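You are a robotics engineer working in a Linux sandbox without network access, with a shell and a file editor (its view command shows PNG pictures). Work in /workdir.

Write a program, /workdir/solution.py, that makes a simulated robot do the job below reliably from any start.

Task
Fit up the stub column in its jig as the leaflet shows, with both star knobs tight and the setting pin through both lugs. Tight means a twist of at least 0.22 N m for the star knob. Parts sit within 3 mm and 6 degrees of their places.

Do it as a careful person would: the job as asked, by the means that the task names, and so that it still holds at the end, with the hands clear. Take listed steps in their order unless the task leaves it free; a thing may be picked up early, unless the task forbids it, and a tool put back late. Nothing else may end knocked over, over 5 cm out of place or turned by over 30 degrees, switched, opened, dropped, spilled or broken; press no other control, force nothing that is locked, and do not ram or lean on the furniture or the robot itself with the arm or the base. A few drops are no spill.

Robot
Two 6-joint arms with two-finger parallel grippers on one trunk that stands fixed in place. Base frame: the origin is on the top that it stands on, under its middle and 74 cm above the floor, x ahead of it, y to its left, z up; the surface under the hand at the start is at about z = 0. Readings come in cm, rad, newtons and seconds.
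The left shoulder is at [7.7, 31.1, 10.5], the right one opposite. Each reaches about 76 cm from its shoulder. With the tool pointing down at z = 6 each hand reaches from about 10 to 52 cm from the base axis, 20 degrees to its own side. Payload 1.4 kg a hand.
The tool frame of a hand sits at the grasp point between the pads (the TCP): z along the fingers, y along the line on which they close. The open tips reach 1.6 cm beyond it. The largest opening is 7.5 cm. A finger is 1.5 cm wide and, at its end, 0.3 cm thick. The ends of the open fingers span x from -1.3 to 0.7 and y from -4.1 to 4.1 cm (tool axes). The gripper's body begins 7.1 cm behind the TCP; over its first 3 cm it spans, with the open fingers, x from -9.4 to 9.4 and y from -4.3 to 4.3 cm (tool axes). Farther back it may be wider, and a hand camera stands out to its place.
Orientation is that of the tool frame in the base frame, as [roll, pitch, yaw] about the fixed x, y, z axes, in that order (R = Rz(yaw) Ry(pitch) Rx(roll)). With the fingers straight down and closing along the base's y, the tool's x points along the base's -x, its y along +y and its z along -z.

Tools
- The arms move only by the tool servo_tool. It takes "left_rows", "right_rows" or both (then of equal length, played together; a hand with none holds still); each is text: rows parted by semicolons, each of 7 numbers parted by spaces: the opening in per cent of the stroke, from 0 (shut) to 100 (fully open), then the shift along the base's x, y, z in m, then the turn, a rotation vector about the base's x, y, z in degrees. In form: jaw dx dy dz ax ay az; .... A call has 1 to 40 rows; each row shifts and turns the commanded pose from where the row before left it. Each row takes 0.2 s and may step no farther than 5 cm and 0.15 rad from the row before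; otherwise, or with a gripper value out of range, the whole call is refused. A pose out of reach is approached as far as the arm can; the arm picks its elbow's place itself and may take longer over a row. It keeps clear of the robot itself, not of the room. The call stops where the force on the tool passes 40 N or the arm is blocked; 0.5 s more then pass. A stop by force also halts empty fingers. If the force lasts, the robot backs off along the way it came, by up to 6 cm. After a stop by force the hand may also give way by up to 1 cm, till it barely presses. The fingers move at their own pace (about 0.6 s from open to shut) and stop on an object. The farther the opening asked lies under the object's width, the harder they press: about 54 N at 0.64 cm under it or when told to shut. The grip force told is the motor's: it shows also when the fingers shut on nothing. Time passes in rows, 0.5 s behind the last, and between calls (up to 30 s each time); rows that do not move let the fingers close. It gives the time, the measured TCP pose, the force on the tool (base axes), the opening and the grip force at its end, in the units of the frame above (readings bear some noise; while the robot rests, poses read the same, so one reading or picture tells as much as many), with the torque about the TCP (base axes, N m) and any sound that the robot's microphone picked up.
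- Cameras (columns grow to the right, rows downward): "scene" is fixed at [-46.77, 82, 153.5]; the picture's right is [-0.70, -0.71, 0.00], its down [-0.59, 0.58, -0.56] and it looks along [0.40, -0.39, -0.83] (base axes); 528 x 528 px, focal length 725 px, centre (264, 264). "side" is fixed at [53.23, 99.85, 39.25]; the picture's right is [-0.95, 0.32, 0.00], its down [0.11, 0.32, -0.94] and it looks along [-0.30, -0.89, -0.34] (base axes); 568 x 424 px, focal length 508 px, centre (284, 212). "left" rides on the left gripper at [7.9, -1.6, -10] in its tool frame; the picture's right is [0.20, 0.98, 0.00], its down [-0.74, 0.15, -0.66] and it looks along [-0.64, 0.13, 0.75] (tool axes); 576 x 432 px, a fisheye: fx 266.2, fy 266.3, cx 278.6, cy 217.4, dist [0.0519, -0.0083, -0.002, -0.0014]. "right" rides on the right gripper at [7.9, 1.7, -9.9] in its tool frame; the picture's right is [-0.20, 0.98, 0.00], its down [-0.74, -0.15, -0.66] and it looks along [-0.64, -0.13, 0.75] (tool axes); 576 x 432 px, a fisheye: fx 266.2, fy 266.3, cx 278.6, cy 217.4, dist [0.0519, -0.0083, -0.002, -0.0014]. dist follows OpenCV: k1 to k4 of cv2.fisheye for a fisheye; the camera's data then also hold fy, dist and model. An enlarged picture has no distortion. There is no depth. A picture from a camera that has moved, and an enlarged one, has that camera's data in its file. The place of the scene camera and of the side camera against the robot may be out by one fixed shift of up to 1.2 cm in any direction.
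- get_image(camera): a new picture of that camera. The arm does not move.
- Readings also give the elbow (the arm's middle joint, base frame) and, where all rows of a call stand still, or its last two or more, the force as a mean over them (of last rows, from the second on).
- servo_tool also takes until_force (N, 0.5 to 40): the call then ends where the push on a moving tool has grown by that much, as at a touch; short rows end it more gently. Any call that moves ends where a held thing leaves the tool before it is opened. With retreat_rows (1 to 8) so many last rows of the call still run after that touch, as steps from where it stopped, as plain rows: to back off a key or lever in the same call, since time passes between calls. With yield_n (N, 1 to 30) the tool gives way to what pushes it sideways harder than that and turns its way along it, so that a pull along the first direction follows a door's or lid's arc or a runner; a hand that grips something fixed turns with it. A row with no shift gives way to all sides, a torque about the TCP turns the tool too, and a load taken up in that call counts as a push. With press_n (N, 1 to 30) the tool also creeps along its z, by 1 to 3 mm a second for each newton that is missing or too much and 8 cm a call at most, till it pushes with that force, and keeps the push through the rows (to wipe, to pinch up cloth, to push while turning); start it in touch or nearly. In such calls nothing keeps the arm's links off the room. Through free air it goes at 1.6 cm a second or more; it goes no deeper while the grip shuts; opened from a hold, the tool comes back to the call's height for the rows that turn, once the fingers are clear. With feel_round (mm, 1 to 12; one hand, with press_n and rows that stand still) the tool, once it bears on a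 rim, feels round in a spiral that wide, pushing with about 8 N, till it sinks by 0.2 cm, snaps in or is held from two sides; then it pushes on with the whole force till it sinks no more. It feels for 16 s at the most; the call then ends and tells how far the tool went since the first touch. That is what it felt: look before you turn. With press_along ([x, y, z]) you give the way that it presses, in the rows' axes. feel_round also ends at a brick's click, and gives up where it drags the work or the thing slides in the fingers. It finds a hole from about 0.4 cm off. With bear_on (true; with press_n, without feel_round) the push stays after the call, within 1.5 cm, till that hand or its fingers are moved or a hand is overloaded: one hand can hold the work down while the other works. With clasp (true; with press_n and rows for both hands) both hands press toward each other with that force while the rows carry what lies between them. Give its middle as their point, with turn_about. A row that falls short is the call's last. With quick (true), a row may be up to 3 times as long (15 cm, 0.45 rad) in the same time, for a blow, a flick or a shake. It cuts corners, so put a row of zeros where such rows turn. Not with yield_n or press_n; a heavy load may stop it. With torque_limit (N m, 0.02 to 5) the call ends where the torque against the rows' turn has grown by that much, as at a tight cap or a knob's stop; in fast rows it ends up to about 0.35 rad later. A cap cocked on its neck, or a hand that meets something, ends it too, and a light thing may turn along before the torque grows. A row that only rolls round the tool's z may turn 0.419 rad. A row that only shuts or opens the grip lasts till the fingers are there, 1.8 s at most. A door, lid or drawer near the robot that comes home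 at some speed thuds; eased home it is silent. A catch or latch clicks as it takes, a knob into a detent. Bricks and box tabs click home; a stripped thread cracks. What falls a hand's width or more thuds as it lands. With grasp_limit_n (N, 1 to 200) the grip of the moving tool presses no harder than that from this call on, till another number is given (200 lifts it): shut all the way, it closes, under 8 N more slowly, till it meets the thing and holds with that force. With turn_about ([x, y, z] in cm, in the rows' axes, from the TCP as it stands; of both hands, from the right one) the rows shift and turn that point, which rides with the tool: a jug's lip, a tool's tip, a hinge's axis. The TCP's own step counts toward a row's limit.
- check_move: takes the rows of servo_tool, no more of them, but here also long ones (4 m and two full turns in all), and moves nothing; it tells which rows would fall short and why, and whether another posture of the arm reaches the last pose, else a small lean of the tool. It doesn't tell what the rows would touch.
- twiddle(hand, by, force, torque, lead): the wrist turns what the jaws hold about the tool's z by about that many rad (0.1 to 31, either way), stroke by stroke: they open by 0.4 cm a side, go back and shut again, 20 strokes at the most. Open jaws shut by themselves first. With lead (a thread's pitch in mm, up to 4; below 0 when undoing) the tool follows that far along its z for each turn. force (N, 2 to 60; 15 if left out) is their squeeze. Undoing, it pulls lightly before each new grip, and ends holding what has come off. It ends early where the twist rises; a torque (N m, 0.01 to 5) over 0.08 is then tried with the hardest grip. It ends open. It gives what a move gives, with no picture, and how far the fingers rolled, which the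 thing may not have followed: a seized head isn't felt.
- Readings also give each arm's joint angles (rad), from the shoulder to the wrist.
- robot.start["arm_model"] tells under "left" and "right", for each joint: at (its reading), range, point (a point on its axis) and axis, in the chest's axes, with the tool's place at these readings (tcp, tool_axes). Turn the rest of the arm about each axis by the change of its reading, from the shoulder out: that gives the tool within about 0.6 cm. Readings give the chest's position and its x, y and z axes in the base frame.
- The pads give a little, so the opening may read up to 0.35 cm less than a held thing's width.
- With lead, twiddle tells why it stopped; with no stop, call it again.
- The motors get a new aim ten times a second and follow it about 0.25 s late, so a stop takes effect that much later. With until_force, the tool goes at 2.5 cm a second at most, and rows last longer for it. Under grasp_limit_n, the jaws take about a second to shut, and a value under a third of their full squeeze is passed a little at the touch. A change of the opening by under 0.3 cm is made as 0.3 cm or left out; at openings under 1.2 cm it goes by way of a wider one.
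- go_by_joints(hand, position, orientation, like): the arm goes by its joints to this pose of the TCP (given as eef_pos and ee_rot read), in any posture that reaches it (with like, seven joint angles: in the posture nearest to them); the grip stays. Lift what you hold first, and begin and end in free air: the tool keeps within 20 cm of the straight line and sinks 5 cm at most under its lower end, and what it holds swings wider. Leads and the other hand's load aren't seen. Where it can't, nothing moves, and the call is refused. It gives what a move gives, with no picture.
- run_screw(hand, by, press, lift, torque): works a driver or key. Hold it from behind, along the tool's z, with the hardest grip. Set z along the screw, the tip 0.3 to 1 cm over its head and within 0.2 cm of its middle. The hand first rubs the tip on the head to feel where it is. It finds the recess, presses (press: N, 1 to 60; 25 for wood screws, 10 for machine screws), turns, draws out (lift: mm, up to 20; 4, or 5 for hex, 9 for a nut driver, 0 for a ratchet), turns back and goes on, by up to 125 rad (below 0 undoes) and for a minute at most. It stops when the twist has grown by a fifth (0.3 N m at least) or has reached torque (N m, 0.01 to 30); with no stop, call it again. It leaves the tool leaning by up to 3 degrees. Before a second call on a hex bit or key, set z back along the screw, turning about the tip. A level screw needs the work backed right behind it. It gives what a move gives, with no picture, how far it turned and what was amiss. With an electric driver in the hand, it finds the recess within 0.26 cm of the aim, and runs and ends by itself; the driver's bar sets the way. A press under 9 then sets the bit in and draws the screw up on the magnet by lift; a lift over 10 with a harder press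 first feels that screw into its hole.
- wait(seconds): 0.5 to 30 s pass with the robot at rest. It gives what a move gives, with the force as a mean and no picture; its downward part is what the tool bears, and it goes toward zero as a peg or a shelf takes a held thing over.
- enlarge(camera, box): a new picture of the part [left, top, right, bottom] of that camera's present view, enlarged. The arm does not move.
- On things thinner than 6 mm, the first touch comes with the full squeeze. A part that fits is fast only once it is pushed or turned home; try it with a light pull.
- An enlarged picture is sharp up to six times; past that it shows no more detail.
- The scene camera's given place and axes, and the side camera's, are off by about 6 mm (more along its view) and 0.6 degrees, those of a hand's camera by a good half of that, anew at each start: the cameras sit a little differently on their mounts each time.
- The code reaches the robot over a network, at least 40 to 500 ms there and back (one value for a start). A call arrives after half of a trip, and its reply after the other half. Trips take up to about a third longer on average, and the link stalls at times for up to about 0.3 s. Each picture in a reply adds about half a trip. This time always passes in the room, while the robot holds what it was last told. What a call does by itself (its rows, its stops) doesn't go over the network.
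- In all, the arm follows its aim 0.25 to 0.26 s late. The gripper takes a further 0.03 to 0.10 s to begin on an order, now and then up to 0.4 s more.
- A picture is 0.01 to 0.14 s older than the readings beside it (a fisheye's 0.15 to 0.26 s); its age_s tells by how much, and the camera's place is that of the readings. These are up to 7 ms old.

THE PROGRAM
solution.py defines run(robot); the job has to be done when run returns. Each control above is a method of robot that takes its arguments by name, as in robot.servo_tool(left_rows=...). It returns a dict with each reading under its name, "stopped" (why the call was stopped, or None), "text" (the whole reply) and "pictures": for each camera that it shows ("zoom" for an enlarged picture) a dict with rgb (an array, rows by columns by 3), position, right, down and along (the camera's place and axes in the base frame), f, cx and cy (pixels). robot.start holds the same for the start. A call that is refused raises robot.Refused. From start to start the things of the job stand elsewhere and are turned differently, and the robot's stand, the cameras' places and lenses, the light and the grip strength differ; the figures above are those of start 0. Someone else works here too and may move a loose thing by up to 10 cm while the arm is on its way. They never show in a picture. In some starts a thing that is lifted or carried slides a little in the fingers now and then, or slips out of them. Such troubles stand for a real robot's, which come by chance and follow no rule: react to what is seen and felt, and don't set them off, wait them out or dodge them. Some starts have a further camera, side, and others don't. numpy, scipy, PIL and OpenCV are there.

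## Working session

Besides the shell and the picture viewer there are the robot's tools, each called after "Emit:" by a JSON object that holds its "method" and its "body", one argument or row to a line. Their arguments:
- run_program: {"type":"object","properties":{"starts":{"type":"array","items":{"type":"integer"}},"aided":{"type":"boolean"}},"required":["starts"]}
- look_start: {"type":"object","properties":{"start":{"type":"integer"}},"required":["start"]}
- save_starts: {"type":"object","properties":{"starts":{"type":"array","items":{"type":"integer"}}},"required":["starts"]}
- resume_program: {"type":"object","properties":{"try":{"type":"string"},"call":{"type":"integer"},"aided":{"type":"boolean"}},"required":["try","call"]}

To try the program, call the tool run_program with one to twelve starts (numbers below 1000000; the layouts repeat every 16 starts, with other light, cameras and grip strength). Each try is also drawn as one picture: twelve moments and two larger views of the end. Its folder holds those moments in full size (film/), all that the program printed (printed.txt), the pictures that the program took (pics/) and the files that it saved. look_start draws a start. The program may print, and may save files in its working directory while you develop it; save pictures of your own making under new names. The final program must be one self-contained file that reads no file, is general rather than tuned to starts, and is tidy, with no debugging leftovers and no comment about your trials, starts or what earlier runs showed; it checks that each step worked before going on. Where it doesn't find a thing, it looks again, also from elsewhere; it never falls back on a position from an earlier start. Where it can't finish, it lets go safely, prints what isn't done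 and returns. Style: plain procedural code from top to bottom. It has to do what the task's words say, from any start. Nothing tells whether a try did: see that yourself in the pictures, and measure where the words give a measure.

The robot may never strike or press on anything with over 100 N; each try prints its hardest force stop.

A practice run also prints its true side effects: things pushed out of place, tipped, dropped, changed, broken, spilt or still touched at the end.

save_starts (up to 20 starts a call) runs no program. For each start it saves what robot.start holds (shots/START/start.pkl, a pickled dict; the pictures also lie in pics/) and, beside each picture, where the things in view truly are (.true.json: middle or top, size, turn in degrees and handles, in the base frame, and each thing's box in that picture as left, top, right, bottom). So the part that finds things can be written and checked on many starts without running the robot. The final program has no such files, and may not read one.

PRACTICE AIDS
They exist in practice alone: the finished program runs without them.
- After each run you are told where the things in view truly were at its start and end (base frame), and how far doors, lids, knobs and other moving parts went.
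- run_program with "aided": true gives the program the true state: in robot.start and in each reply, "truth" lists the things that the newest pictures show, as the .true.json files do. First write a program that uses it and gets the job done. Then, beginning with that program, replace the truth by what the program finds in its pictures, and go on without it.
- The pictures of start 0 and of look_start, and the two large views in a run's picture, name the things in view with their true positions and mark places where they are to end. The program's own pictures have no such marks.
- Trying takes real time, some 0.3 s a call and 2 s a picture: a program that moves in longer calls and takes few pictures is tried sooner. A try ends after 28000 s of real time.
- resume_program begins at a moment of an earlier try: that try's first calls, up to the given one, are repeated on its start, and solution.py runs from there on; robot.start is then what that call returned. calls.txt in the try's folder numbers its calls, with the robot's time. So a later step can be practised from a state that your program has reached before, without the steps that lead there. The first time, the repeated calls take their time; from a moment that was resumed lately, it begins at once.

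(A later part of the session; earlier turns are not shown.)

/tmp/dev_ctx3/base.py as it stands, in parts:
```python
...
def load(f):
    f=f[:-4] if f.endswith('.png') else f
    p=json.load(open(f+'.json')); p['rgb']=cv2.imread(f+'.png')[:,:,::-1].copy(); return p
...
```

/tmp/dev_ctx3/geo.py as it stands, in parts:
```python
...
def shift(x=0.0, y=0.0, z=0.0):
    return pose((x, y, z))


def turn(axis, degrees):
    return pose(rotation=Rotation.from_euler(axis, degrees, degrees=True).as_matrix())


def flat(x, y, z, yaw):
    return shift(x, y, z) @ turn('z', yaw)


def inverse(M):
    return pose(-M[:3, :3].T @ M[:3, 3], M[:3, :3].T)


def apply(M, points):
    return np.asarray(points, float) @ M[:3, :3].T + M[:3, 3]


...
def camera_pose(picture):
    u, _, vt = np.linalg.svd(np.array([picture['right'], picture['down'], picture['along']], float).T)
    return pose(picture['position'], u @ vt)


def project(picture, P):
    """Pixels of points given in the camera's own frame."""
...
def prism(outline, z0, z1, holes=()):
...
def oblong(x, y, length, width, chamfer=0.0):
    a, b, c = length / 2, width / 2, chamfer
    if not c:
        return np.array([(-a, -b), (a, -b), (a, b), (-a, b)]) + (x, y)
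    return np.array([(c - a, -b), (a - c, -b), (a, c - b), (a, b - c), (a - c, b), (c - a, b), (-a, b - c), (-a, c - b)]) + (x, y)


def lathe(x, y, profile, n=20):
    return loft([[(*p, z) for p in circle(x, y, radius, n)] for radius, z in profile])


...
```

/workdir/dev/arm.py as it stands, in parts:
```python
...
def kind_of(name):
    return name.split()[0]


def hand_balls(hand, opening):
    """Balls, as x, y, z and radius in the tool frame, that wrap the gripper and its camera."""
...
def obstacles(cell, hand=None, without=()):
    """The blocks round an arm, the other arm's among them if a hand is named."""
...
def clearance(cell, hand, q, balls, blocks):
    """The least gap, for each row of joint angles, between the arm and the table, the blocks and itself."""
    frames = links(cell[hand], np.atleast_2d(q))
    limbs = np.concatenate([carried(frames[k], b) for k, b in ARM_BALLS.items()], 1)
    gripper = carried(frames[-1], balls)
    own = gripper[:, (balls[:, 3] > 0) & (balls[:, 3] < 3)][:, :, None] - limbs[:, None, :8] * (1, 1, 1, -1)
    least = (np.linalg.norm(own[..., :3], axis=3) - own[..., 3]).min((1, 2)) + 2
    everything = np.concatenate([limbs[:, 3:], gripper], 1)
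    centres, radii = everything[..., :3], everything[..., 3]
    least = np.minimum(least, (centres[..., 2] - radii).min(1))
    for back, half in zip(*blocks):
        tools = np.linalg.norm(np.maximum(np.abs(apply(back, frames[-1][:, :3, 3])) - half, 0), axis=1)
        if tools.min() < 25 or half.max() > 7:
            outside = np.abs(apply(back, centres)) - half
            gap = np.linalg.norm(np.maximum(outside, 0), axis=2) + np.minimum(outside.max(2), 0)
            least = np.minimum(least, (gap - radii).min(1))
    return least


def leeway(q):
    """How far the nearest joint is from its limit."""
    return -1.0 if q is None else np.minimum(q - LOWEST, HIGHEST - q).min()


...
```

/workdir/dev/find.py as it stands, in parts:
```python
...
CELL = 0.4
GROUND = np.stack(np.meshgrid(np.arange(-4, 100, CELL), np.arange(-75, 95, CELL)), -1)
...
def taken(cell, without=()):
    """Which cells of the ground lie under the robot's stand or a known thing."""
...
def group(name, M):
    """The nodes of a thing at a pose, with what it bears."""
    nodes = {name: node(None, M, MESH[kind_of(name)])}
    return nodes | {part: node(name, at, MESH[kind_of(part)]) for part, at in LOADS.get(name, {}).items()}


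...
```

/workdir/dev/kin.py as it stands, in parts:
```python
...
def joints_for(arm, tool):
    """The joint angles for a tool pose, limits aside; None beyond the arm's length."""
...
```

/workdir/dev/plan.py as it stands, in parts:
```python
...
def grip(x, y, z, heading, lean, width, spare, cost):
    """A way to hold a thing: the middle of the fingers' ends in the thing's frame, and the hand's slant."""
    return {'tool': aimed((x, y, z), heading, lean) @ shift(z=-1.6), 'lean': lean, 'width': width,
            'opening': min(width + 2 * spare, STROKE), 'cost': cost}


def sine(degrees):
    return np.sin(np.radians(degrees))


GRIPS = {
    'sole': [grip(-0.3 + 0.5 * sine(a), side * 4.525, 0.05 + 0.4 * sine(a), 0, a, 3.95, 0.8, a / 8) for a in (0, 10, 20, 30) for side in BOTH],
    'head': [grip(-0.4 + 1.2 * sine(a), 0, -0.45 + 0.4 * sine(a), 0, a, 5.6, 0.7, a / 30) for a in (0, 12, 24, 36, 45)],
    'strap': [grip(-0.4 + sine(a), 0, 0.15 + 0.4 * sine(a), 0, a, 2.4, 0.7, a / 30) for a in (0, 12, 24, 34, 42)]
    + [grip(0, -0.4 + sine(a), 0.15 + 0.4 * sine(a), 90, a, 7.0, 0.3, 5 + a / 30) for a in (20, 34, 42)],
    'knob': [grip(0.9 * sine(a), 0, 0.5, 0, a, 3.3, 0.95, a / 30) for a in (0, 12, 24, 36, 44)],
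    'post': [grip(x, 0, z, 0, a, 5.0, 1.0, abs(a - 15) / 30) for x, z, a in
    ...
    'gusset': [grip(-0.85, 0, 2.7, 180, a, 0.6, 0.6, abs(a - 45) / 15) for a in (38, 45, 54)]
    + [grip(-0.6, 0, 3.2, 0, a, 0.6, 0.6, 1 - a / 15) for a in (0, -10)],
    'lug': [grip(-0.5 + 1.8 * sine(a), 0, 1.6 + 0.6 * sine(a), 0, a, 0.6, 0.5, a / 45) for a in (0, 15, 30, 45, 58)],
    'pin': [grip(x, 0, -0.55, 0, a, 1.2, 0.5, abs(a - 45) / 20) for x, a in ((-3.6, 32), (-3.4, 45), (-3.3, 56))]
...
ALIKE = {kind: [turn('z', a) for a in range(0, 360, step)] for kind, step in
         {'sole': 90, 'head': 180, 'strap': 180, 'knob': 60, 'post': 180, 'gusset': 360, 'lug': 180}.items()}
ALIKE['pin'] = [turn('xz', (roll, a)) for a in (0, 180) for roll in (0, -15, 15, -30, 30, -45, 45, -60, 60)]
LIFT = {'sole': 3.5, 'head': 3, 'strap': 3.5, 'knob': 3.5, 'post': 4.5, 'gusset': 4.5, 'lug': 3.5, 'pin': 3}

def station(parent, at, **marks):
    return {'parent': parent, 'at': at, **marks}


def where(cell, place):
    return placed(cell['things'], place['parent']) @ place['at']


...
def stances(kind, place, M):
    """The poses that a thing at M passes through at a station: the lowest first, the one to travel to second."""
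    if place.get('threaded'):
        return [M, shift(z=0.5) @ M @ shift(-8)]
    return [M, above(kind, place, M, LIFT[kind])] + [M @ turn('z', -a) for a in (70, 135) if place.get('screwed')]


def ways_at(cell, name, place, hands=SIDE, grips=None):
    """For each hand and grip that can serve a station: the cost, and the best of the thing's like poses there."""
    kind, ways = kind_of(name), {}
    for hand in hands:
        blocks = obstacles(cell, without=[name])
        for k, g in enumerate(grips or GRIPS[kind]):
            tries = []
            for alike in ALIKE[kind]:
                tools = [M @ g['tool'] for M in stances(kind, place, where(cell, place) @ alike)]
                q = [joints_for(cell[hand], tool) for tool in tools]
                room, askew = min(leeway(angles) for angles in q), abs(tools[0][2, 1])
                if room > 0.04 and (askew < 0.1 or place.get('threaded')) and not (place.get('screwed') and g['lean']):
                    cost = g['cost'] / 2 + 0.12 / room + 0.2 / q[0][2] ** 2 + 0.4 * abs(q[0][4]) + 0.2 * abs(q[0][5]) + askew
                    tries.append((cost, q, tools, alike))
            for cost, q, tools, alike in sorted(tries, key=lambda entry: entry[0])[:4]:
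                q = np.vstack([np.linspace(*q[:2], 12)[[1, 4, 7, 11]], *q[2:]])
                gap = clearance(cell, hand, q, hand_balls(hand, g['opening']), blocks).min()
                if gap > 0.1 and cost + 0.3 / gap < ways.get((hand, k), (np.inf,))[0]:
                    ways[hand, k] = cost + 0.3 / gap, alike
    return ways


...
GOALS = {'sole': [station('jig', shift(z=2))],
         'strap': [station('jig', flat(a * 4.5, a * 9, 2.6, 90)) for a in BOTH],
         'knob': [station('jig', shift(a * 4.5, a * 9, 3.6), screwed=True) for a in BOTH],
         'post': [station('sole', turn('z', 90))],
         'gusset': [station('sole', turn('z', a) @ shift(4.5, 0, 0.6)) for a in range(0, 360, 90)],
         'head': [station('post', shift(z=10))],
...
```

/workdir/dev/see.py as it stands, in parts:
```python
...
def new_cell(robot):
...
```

View /tmp/a.png

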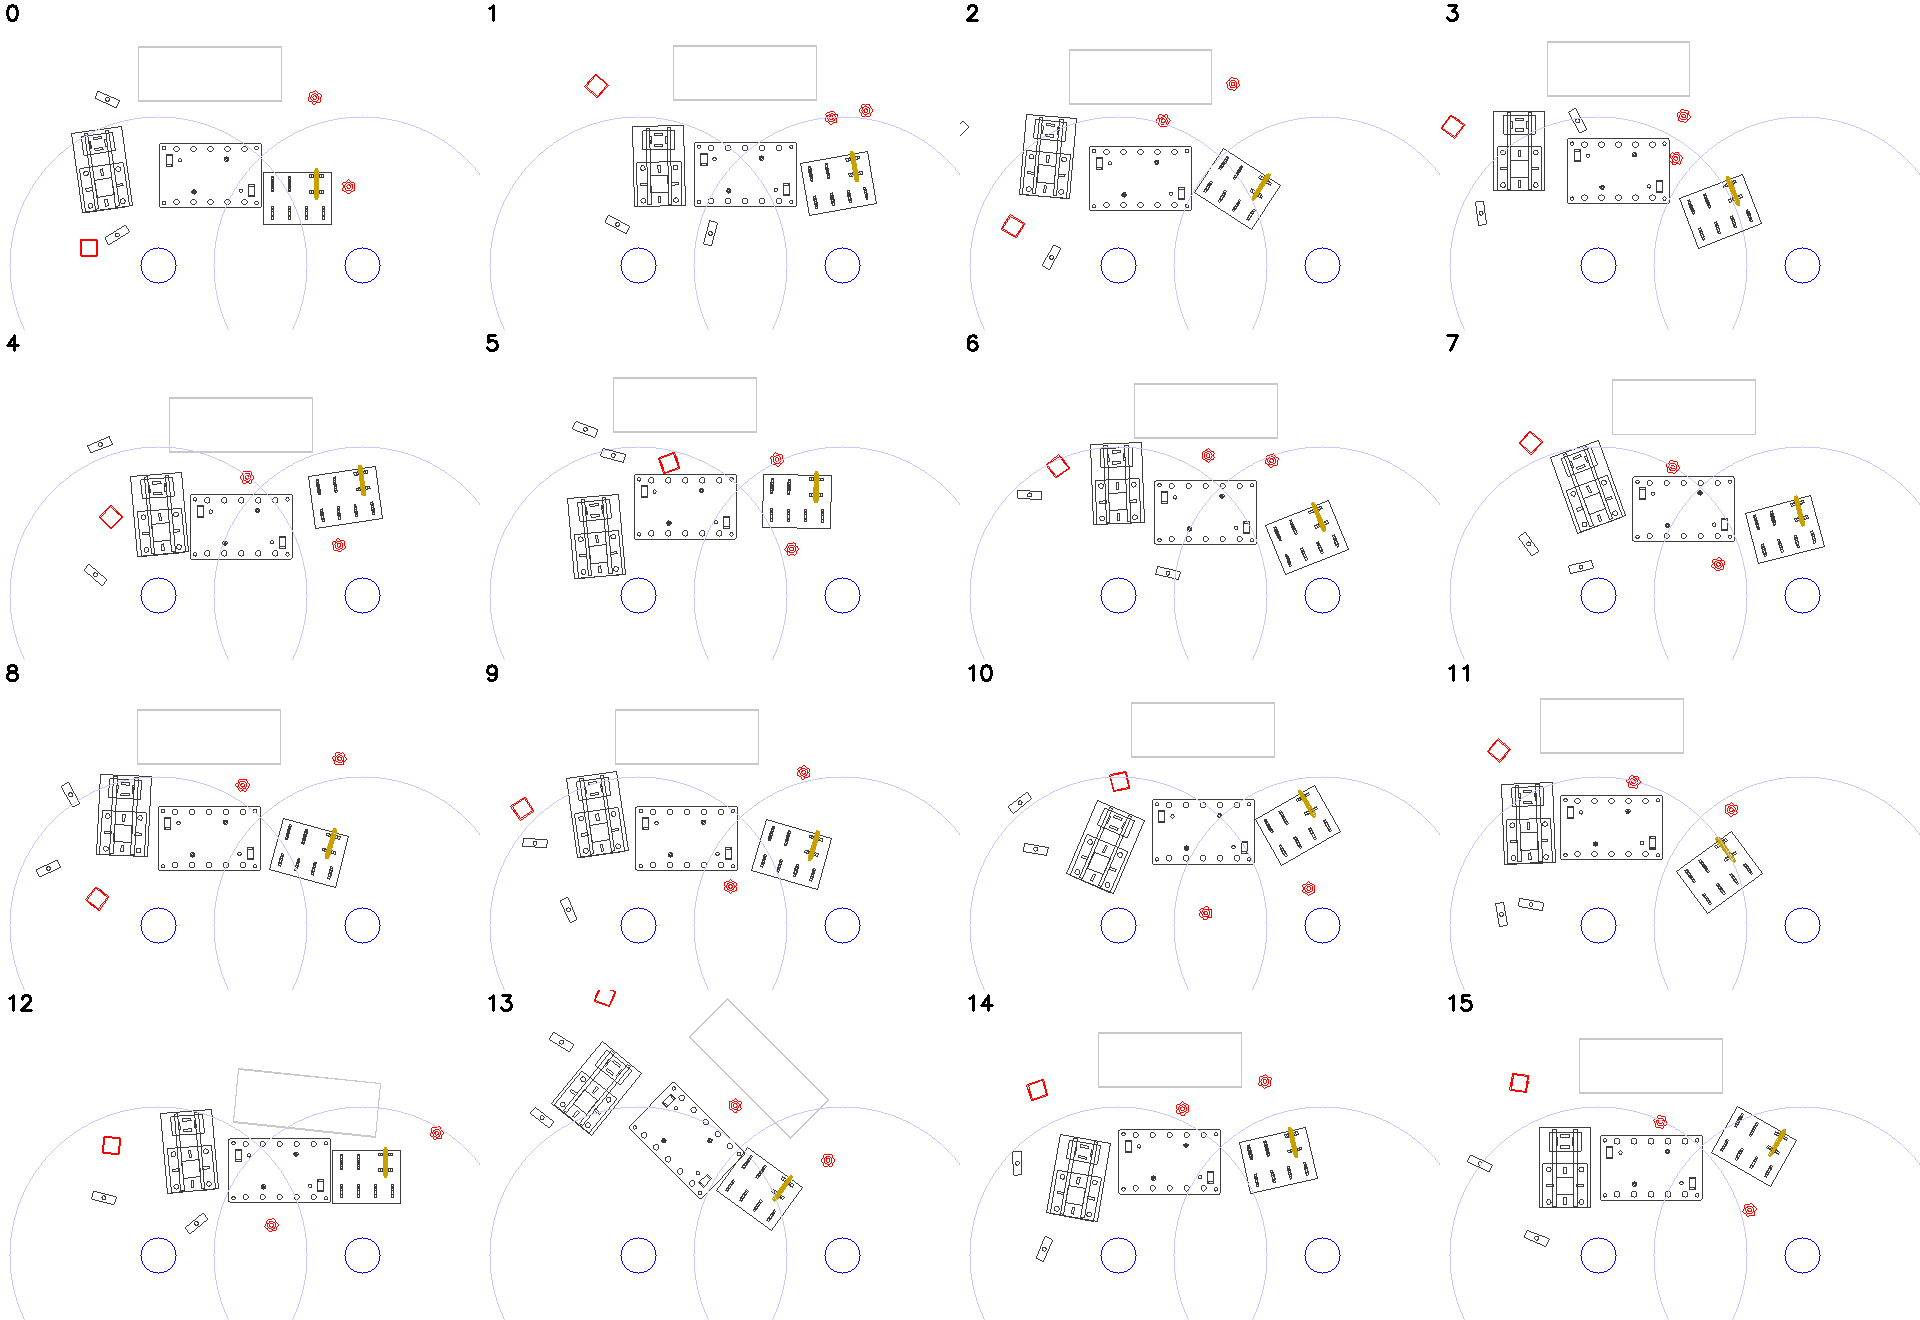

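```bash
cd /workdir/dev; cat > drawb.py <<'E'
from t4 import *
ims=[]
for i,cam,hand in ((7,'scene','left'),(7,'scene','right'),(0,'side','left'),(6,'scene','right'),(3,'side','left'),(1,'scene','left')):
    st=pickle.load(open(f'/workdir/shots/{i}/start.pkl','rb'))
    if cam not in st['pictures']: continue
    pic=st['pictures'][cam]; C=inverse(camera_pose(pic)); Z=6
    im=cv2.resize(pic['rgb'][:,:,::-1],None,fx=Z,fy=Z,interpolation=cv2.INTER_CUBIC); im=(255*(im/255.)**0.6).astype(np.uint8)
    y=30*SIDE[hand]
    for m,col in ((prism(oblong(6,y,11,11),0,15),(0,255,0)),(lathe(6,y,[(3.6,2),(3.6,8)],12),(0,255,255))):
        for e in m['edges']:
            p=(project(pic,apply(C,e))*Z).astype(int); cv2.line(im,tuple(p[0]),tuple(p[1]),col,1)
    c=(project(pic,apply(C,[[6,y,8.]]))[0]*Z).astype(int); im=np.pad(im,((300,300),(300,300),(0,0)))
    ims.append(im[c[1]:c[1]+600,c[0]:c[0]+600])
    print(i,cam,ims[-1].shape)
ims=[m for m in ims if m.shape==(600,600,3)]
while len(ims)%3: ims.append(0*ims[0])
cv2.imwrite('/tmp/a.png',np.vstack([np.hstack(ims[i:i+3]) for i in range(0,len(ims),3)]))
E
python drawb.py
```

```text
7 scene (600, 600, 3)
7 scene (600, 600, 3)
0 side (600, 600, 3)
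6 scene (600, 600, 3)
3 side (600, 600, 3)
1 scene (600, 600, 3)
```

View /tmp/a.png

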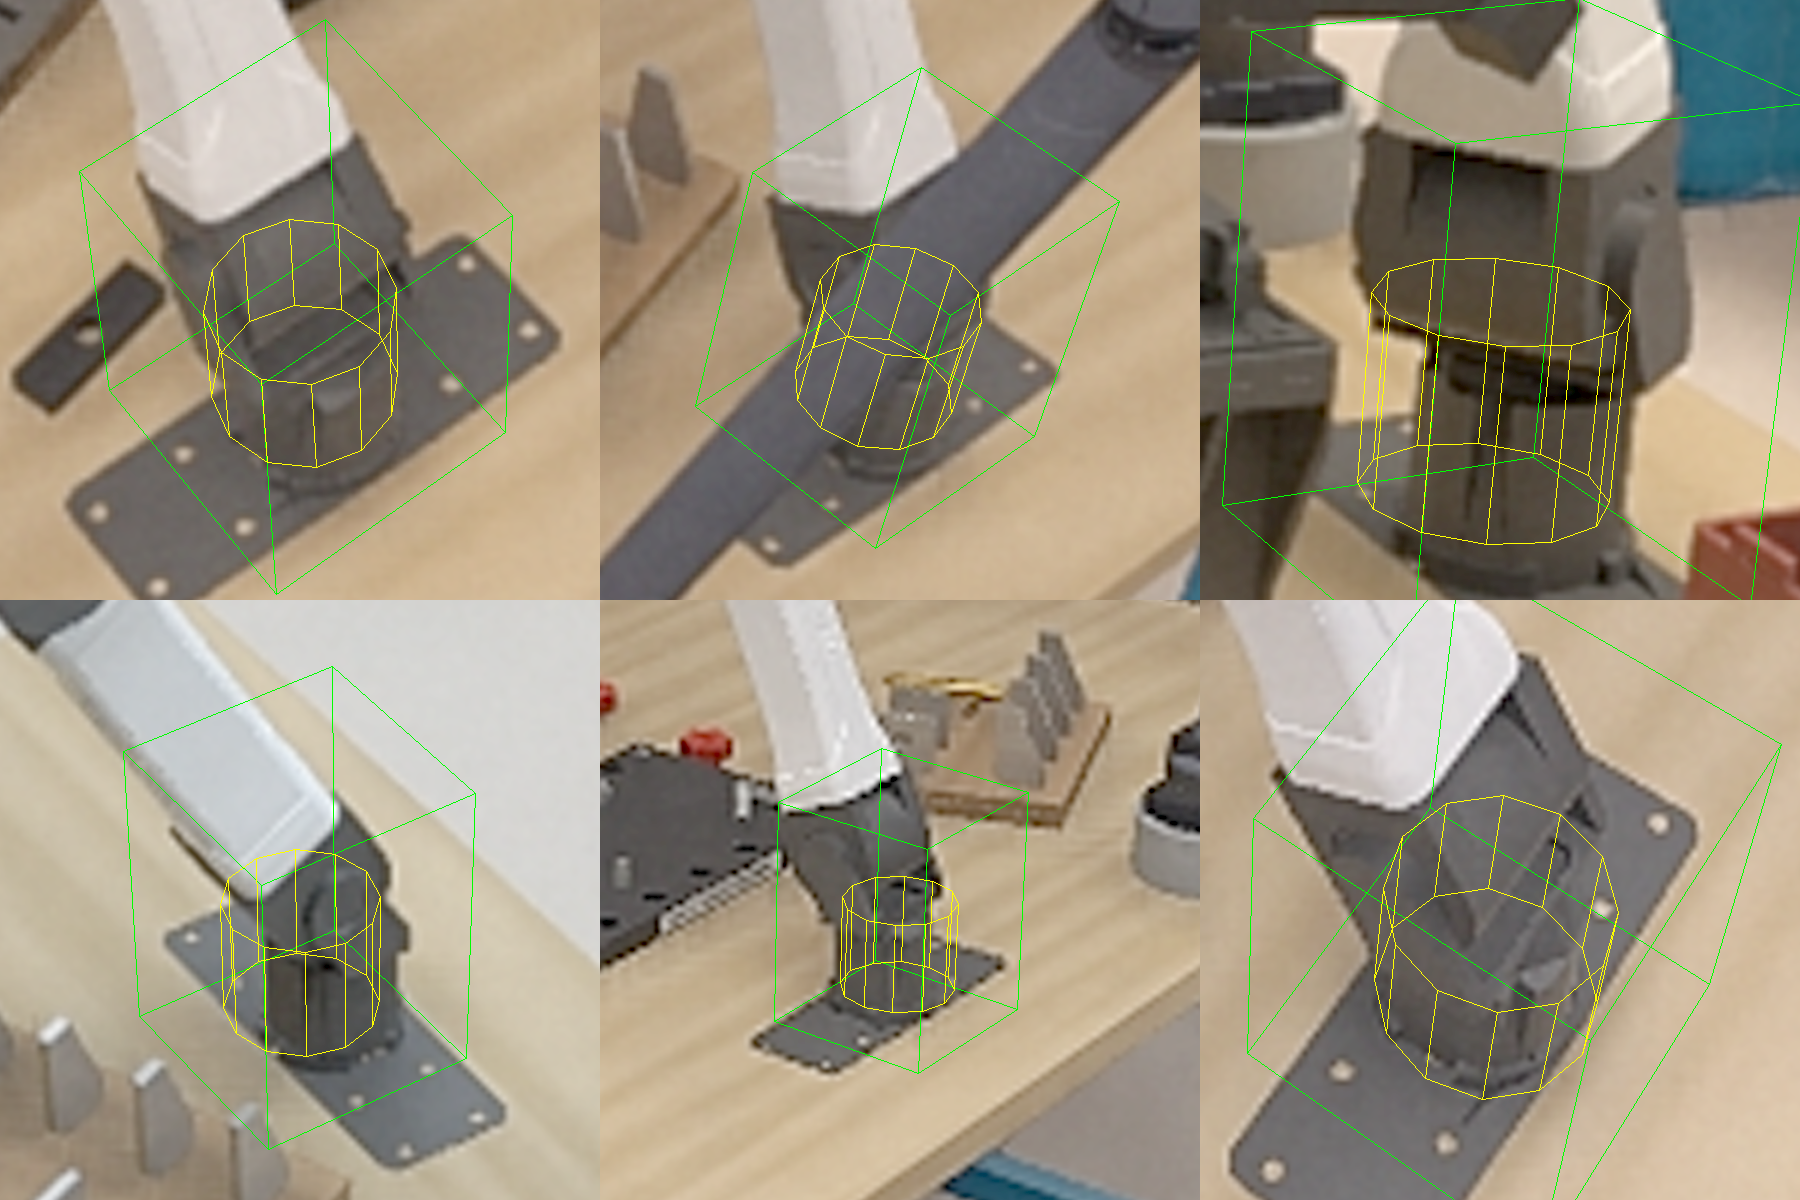

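```bash
cd /workdir/dev; cp -r /workdir/dev /tmp/dev_ctx4; python - <<'E'
import re
s=open('arm.py').read()
s=s.replace("least = (np.linalg.norm(own[..., :3], axis=3) - own[..., 3]).min((1, 2)) + 2","least = (np.linalg.norm(own[..., :3], axis=3) - own[..., 3]).min((1, 2), initial=9) + 2")
open('arm.py','w').write(s)
s=open('plan.py').read()
a=s.index("def ways_at"); b=s.index("GOALS =")
s=s[:a]+'''def reach_cost(cell, hand, kind, place, M, g):
    """How awkward it is for an arm to hold a thing at M by a grip, and the joint angles that it passes there."""
    tools = [stance @ g['tool'] for stance in stances(kind, place, M)]
    askew = abs(tools[0][2, 1])
    if askew > 0.25 and not place.get('threaded') or place.get('screwed') and tools[0][2, 2] > -0.985:
        return np.inf, None
    q = [joints_for(cell[hand], tool) for tool in tools]
    room = min(leeway(angles) for angles in q)
    if room < 0.03:
        return np.inf, None
    cost = g['cost'] / 2 + 0.12 / room + 0.2 / q[0][2] ** 2 + 0.4 * abs(q[0][4]) + 0.2 * abs(q[0][5]) + askew
    return cost, np.vstack([np.linspace(*q[:2], 12)[[1, 4, 7, 11]], *q[2:]])


def crowding_cost(cell, hand, q, g, blocks):
    """Grows as the fingers, or with a wider berth the rest of the arm, come near to other things."""
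    balls = hand_balls(hand, g['opening'])
    gap, berth = (clearance(cell, hand, q, balls[rows], blocks).min() for rows in (balls[:, 3] == 0, balls[:, 3] > 0))
    return 0.2 / gap + 1.2 / (berth - 0.3) if gap > 0.05 and berth > 0.5 else np.inf


def way_cost(cell, name, place, hand, g, alike=np.eye(4)):
    cost, q = reach_cost(cell, hand, kind_of(name), place, where(cell, place) @ alike, g)
    return cost if q is None else cost + crowding_cost(cell, hand, q, g, obstacles(cell, without=[name]))


def ways_at(cell, name, place, holds):
    """For each hold, a hand and a grip, that can serve a station: the cost, and the best of the thing's like poses there."""
    kind, ways, blocks = kind_of(name), {}, obstacles(cell, without=[name])
    for k, (hand, g) in holds.items():
        tries = [(*reach_cost(cell, hand, kind, place, where(cell, place) @ alike, g), alike) for alike in ALIKE[kind]]
        for cost, q, alike in sorted(tries, key=lambda entry: entry[0])[:8]:
            if cost + 0.5 < ways.get(k, (np.inf,))[0]:
                cost += crowding_cost(cell, hand, q, g, blocks)
                if cost < ways.get(k, (np.inf,))[0]:
                    ways[k] = cost, alike
    return ways


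def cheapest(here, there):
    """The cost of the best single carry between two stations, and its hold."""
    return min(((here[k][0] + there[k][0], k) for k in here if k in there), default=(np.inf, None))


def free_spots(cell, name, goal):
    """Stations on the bare bench, the handiest first."""
    kind = kind_of(name)
    if kind not in FOOT:
        return []
    room = cv2.distanceTransform((cell['bench'] * ~taken(cell, [name])).astype(np.uint8), cv2.DIST_L2, 5) * CELL
    spots = GROUND[::8, ::8][room[::8, ::8] > (9.5 if kind == 'sole' else 5.5 if kind == 'head' else 4.5)]
    reach = np.sort(np.linalg.norm(spots[:, None] - [(6, 30), (6, -30)], axis=2))
    ends = [where(cell, place)[:2, 3] for place in (cell['things'][name], goal)]
    bother = np.linalg.norm(spots - ends[1], axis=1) + 0.3 * np.linalg.norm(spots - ends[0], axis=1) + 2 * np.maximum(22 - reach[:, 0], 0)
    chosen = []
    for spot in spots[np.argsort(bother)]:
        if len(chosen) < 30 and all(np.linalg.norm(spot - before) > 5 for before in chosen):
            chosen.append(spot)
    return [station(None, flat(*spot, FOOT[kind], yaw)) for spot in chosen for yaw in range(0, 360 // len(ALIKE[kind]), 30)]


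def choose(cell, name, goal, stops=None):
    """The first carry of the best way to the goal, straight or by one stop for a new grip: its cost, hand and grip,
    the thing's like pose at the start, the station and the like pose there."""
    thing, kind = cell['things'][name], kind_of(name)
    holds = dict(enumerate(itertools.product(SIDE, GRIPS[kind])))
    there = ways_at(cell, name, goal, holds)
    if thing['parent'] in SIDE:
        holds[-1] = thing['parent'], dict(thing['grip'], tool=inverse(thing['at']), cost=0)
        here = {-1: (1, np.eye(4))}
        there |= ways_at(cell, name, goal, {-1: holds[-1]})
    else:
        here = ways_at(cell, name, thing, holds)
        here = {k: (cost + 3 * sum(holds[k][1] is g for g in thing.get('failed', [])), alike) for k, (cost, alike) in here.items()}
    direct, key = cheapest(here, there)
    best, place, ways = direct, goal, there
    if best > 9 and here and there and stops is not None:
        for count, stop in enumerate(stops + free_spots(cell, name, goal)):
            via = ways_at(cell, name, stop, {k: holds[k] for k in here})
            first, first_key = cheapest(here, via)
            if first < best:
                second, _ = cheapest(ways_at(cell, name, stop, {k: holds[k] for k in there if k >= 0}), there)
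                cost = first + second + (stop['parent'] is None) * FOOT[kind] * 3
                if cost < best and second < direct - 1:
                    best, key, place, ways = cost, first_key, stop, via
            if best < 9 + count / 8:
                break
    if key is None:
        return {'cost': np.inf}
    return {'cost': best, 'hand': holds[key][0], 'grip': holds[key][1], 'from': here[key][1], 'place': place, 'to': ways[key][1]}


'''+s[b:]
s=s.replace("""    'strap': [grip(-0.4 + sine(a), 0, 0.15 + 0.4 * sine(a), 0, a, 2.4, 0.7, a / 30) for a in (0, 12, 24, 34, 42)]
    + [grip(0, -0.4 + sine(a), 0.15 + 0.4 * sine(a), 90, a, 7.0, 0.3, 5 + a / 30) for a in (20, 34, 42)],
    'knob': [grip(0.9 * sine(a), 0, 0.5, 0, a, 3.3, 0.95, a / 30) for a in (0, 12, 24, 36, 44)],""",
"""    'strap': [grip(-0.4 + sine(a), 0, 0.15 + clear(a), 0, a, 2.4, 0.7, abs(a) / 30) for a in (-30, -15, 0, 12, 24, 34, 42)]
    + [grip(0, -0.4 + 0.5 * sine(a), 0.15 + clear(a), 90, a, 7.0, 0.3, 6 + abs(a) / 30) for a in (-30, -15, 0, 20, 34, 42)],
    'knob': [grip(0.9 * sine(a), 0, 0.5, 0, a, 3.3, 0.95, abs(a) / 30) for a in (-28, -14, 0, 12, 24, 36, 44)],""")
s=s.replace("""GRIPS = {""",'''def clear(lean):
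    """How far the lowest corner of a leaning finger lies under the middle of its end."""
    return max(0.4 * sine(lean), -0.76 * sine(lean))


GRIPS = {''')
s=s.replace("0.05 + 0.4 * sine(a)","0.05 + clear(a)").replace("-0.45 + 0.4 * sine(a)","-0.45 + clear(a)")
s=s.replace("""    + [grip(-0.6, 0, 3.2, 0, a, 0.6, 0.6, 1 - a / 15) for a in (0, -10)],""",
"""    + [grip(-0.9, 0, 2.7, 180, a, 0.6, 0.6, 0.5 + abs(a) / 30) for a in (-24, -12, 0, 12, 24)]
    + [grip(-0.6, 0, 3.2, 0, a, 0.6, 0.6, 1 + abs(a) / 15) for a in (-10, 0, 15, 30)],""")
s=s.replace("0.6, 0.5, a / 45) for a in (0, 15, 30, 45, 58)]","0.6, 0.5, abs(a) / 45) for a in (-15, 0, 15, 30, 45, 58)]")
s=s.replace("LIFT = {","FOOT = {'sole': 0, 'head': 0, 'strap': 0, 'knob': 0, 'post': 0, 'gusset': 0.56, 'lug': 0.56}\nLIFT = {")
open('plan.py','w').write(s)
E
cat > t4.py <<'E'
from plan import *
import json,glob,sys
JP={0:(32,15),1:(32,-1),2:(32,24),3:(32,25),4:(27,5),5:(32,15),6:(30.4,4.5),7:(31.4,5),8:(32,15),9:(32,15),10:(32,5),11:(33,25),12:(31,-5.5),13:(39.8,15.6),14:(32,15),15:(32,15)}
def layout(i):
    class R: start=pickle.load(open(f'/workdir/shots/{i}/start.pkl','rb'))
    cell=new_cell(R); cell['unseen']=[]; cell['bench']=((GROUND[...,0]>0)&(GROUND[...,0]<70)&(abs(GROUND[...,1])<55)).astype(np.uint8)
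    th={}
    for f in glob.glob(f'/workdir/shots/{i}/pics/*.true.json'):
        for t in json.load(open(f))['things']: th[(t['name'],tuple(t['centre']))]=t
    L=lambda n:[flat(*t['centre'][:2],0,t['yaw']) for t in th.values() if t['name']==n]
    T=cell['things']; J=flat(*JP[i],0,-45 if i==13 else 0); T.update(group('jig',J))
    T.update(group('rest',L('plate rest')[0]))
    T.update(group('holder',L('setting pin')[0]@turn('z',90)@shift(-4.25,5.5)))
    T.update(group('leaflet',flat(43,-13,0,-6) if i==12 else J@shift(22,0)))
    T.update(group('post',L('square post')[0]))
    for k in(0,1): T.update(group(f'strap {k+1}',L('clamp strap')[k])); T.update(group(f'knob {k+1}',L('star knob')[k]))
    return cell
def play(cell,upto=None):
    T=cell['things']; out=[]
    for kind,goals in GOALS.items():
        if kind==upto: break
        names=[n for n in T if kind_of(n)==kind]; goals=list(goals)
        while goals:
            k=int(np.argmax([min(choose(cell,n,g)['cost'] for n in names) for g in goals])); goal=goals.pop(k)
            stops=goals if kind=='gusset' else []
            p,n=min(((choose(cell,n,goal),n) for n in names),key=lambda e:e[0]['cost'])
            if p['cost']>9: p,n=min(((choose(cell,n,goal,stops),n) for n in names),key=lambda e:e[0]['cost'])
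            names.remove(n); s=''
            for leg in range(3):
                if p['cost']==np.inf: s+='FAIL'; break
                s+=f"{p['hand'][0]}{p['grip']['lean']}({p['cost']:.0f})"
                if p['place'] is goal: break
                T[n].update(p['place']); s+='>' if p['place']['parent'] else '_'; p=choose(cell,n,goal,stops)
            T[n].update(parent=goal['parent'],at=goal['at']); out.append(kind[:2]+':'+s)
    return out
if __name__=='__main__':
  for i in (map(int,sys.argv[1:]) if sys.argv[1:] else range(16)):
    t0=time.time(); print(i,' '.join(play(layout(i))),f'{time.time()-t0:.0f}s',flush=True)
E
export OPENBLAS_NUM_THREADS=1; (timeout 560 python t4.py 0 1 2 3 4 5 6 7 > /tmp/o1 2>&1 & timeout 560 python t4.py 8 9 10 11 12 13 14 15 > /tmp/o2 2>&1; wait); cat /tmp/o1 /tmp/o2
```

```text
0 so:l0(2) st:l24(4) st:l24(5) kn:r36(7)_l0(3) kn:r0(3) po:l15(2) gu:l0(4) gu:r38(4) gu:l45(3) gu:r45(3) he:l12(3) lu:r45(3) lu:r45(3) pi:l45(3) 6s
1 so:l0(2) st:l0(2) st:l12(4) kn:r24(8)_l0(4) kn:r0(3) po:l45(3) gu:FAIL gu:r45(6)>l45(3) gu:r0(7)_r45(3) gu:r0(8)_r38(4) he:l24(3) lu:r30(2) lu:r30(2) pi:r45(3) 7s
2 so:l0(2) st:l0(2) st:l42(14)_l0(2) kn:l0(3) kn:r44(9)_l0(2) po:l15(2) gu:l45(8)>l0(5) gu:l38(5) gu:l45(4) gu:r45(4) he:l12(3) lu:FAIL lu:FAIL pi:l32(3) 18s
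3 so:l0(2) st:l0(2) st:l12(3) kn:l0(2) kn:l24(6)_l0(2) po:l45(2) gu:FAIL gu:l0(4) gu:l0(5) gu:r45(3) he:l12(4) lu:FAIL lu:FAIL pi:r32(4) 19s
4 so:l0(2) st:l0(2) st:l0(3) kn:r0(3) kn:l0(3) po:l15(1) gu:r45(7)>l0(5) gu:r45(7)>l45(4) gu:r45(3) gu:r45(2) he:l12(3) lu:r30(2) lu:r30(2) pi:FAIL 7s
5 so:l0(2) st:l0(3) st:l24(4) kn:l0(6) kn:r0(4) po:l15(2) gu:r45(7)>l0(5) gu:l45(3) gu:l45(2) gu:r45(2) he:l12(3) lu:r45(3) lu:r45(3) pi:r45(3) 6s
6 so:l0(2) st:l12(3) st:r24(5) kn:r0(4)_l0(2) kn:r24(5)_r0(2) po:l15(2) gu:r0(10)_l0(5) gu:r0(8)_l45(3) gu:r-12(9)_r45(3) gu:r-12(9)_r45(3) he:l12(3) lu:r30(3) lu:r0(8)_l15(4) pi:FAIL 9s
7 so:l0(2) st:l0(2) st:FAIL kn:l0(2) kn:l0(3) po:l30(2) gu:r0(11)_l0(6) gu:r38(7)>l45(3) gu:r0(7)_r45(3) gu:r-12(9)_r45(4) he:l12(3) lu:r30(3) lu:r30(3) pi:FAIL 8s
8 so:l0(2) st:l0(2) st:l12(3) kn:l0(4) kn:r36(7)_l0(3) po:l15(2) gu:l45(7)>l0(5) gu:l45(3) gu:r45(2) gu:l45(3) he:l12(3) lu:r45(3) lu:l30(3) pi:l45(3) 6s
9 so:l0(2) st:l0(2) st:l0(3) kn:l0(2) kn:r36(7)_l0(3) po:l30(2) gu:l45(7)>l0(5) gu:l45(3) gu:r45(2) gu:l45(3) he:l12(3) lu:r45(3) lu:l30(3) pi:l45(3) 7s
10 so:l0(2) st:l0(2) st:l0(3) kn:r-14(6)_l0(2) kn:r-14(6)_r0(2) po:l15(2) gu:FAIL gu:r45(5)>l45(3) gu:r45(2) gu:r45(2) he:l12(3) lu:r30(2) lu:r30(2) pi:r45(3) 8s
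11 so:l0(2) st:l0(2) st:l0(2) kn:l0(3) kn:r12(5)_l0(2) po:l45(4) gu:r0(9)_l45(4) gu:l0(4) gu:l0(4) gu:r45(2) he:l0(3) lu:FAIL lu:FAIL pi:r32(3) 20s
12 so:l0(2) st:l24(3) st:r24(4) kn:l0(2) kn:r0(2) po:l30(2) gu:r0(10)_r0(5) gu:r0(10)_r0(5) gu:r0(8)_l45(4) gu:r0(8)_r38(4) he:l24(3) lu:r30(2) lu:r30(3) pi:r32(4) 7s
13 so:l0(3) st:l12(3) st:FAIL kn:r0(5)_l0(2) kn:FAIL po:FAIL gu:FAIL gu:l45(8)>l0(6) gu:l45(4) gu:l12(8)_l45(3) he:l36(4) lu:r45(3) lu:r45(4) pi:l45(2) 8s
14 so:l0(2) st:l0(2) st:l0(2) kn:l0(3) kn:r24(6)_l0(2) po:l30(2) gu:r45(7)>l0(5) gu:l45(3) gu:r45(2) gu:r45(2) he:l12(3) lu:r45(3) lu:r45(3) pi:r45(3) 6s
15 so:l0(2) st:l0(3) st:l12(2) kn:l0(3) kn:r0(3) po:l45(2) gu:l45(7)>l0(5) gu:l45(2) gu:r45(2) gu:l45(2) he:l12(3) lu:r45(3) lu:r45(3) pi:l45(2) 6s
```

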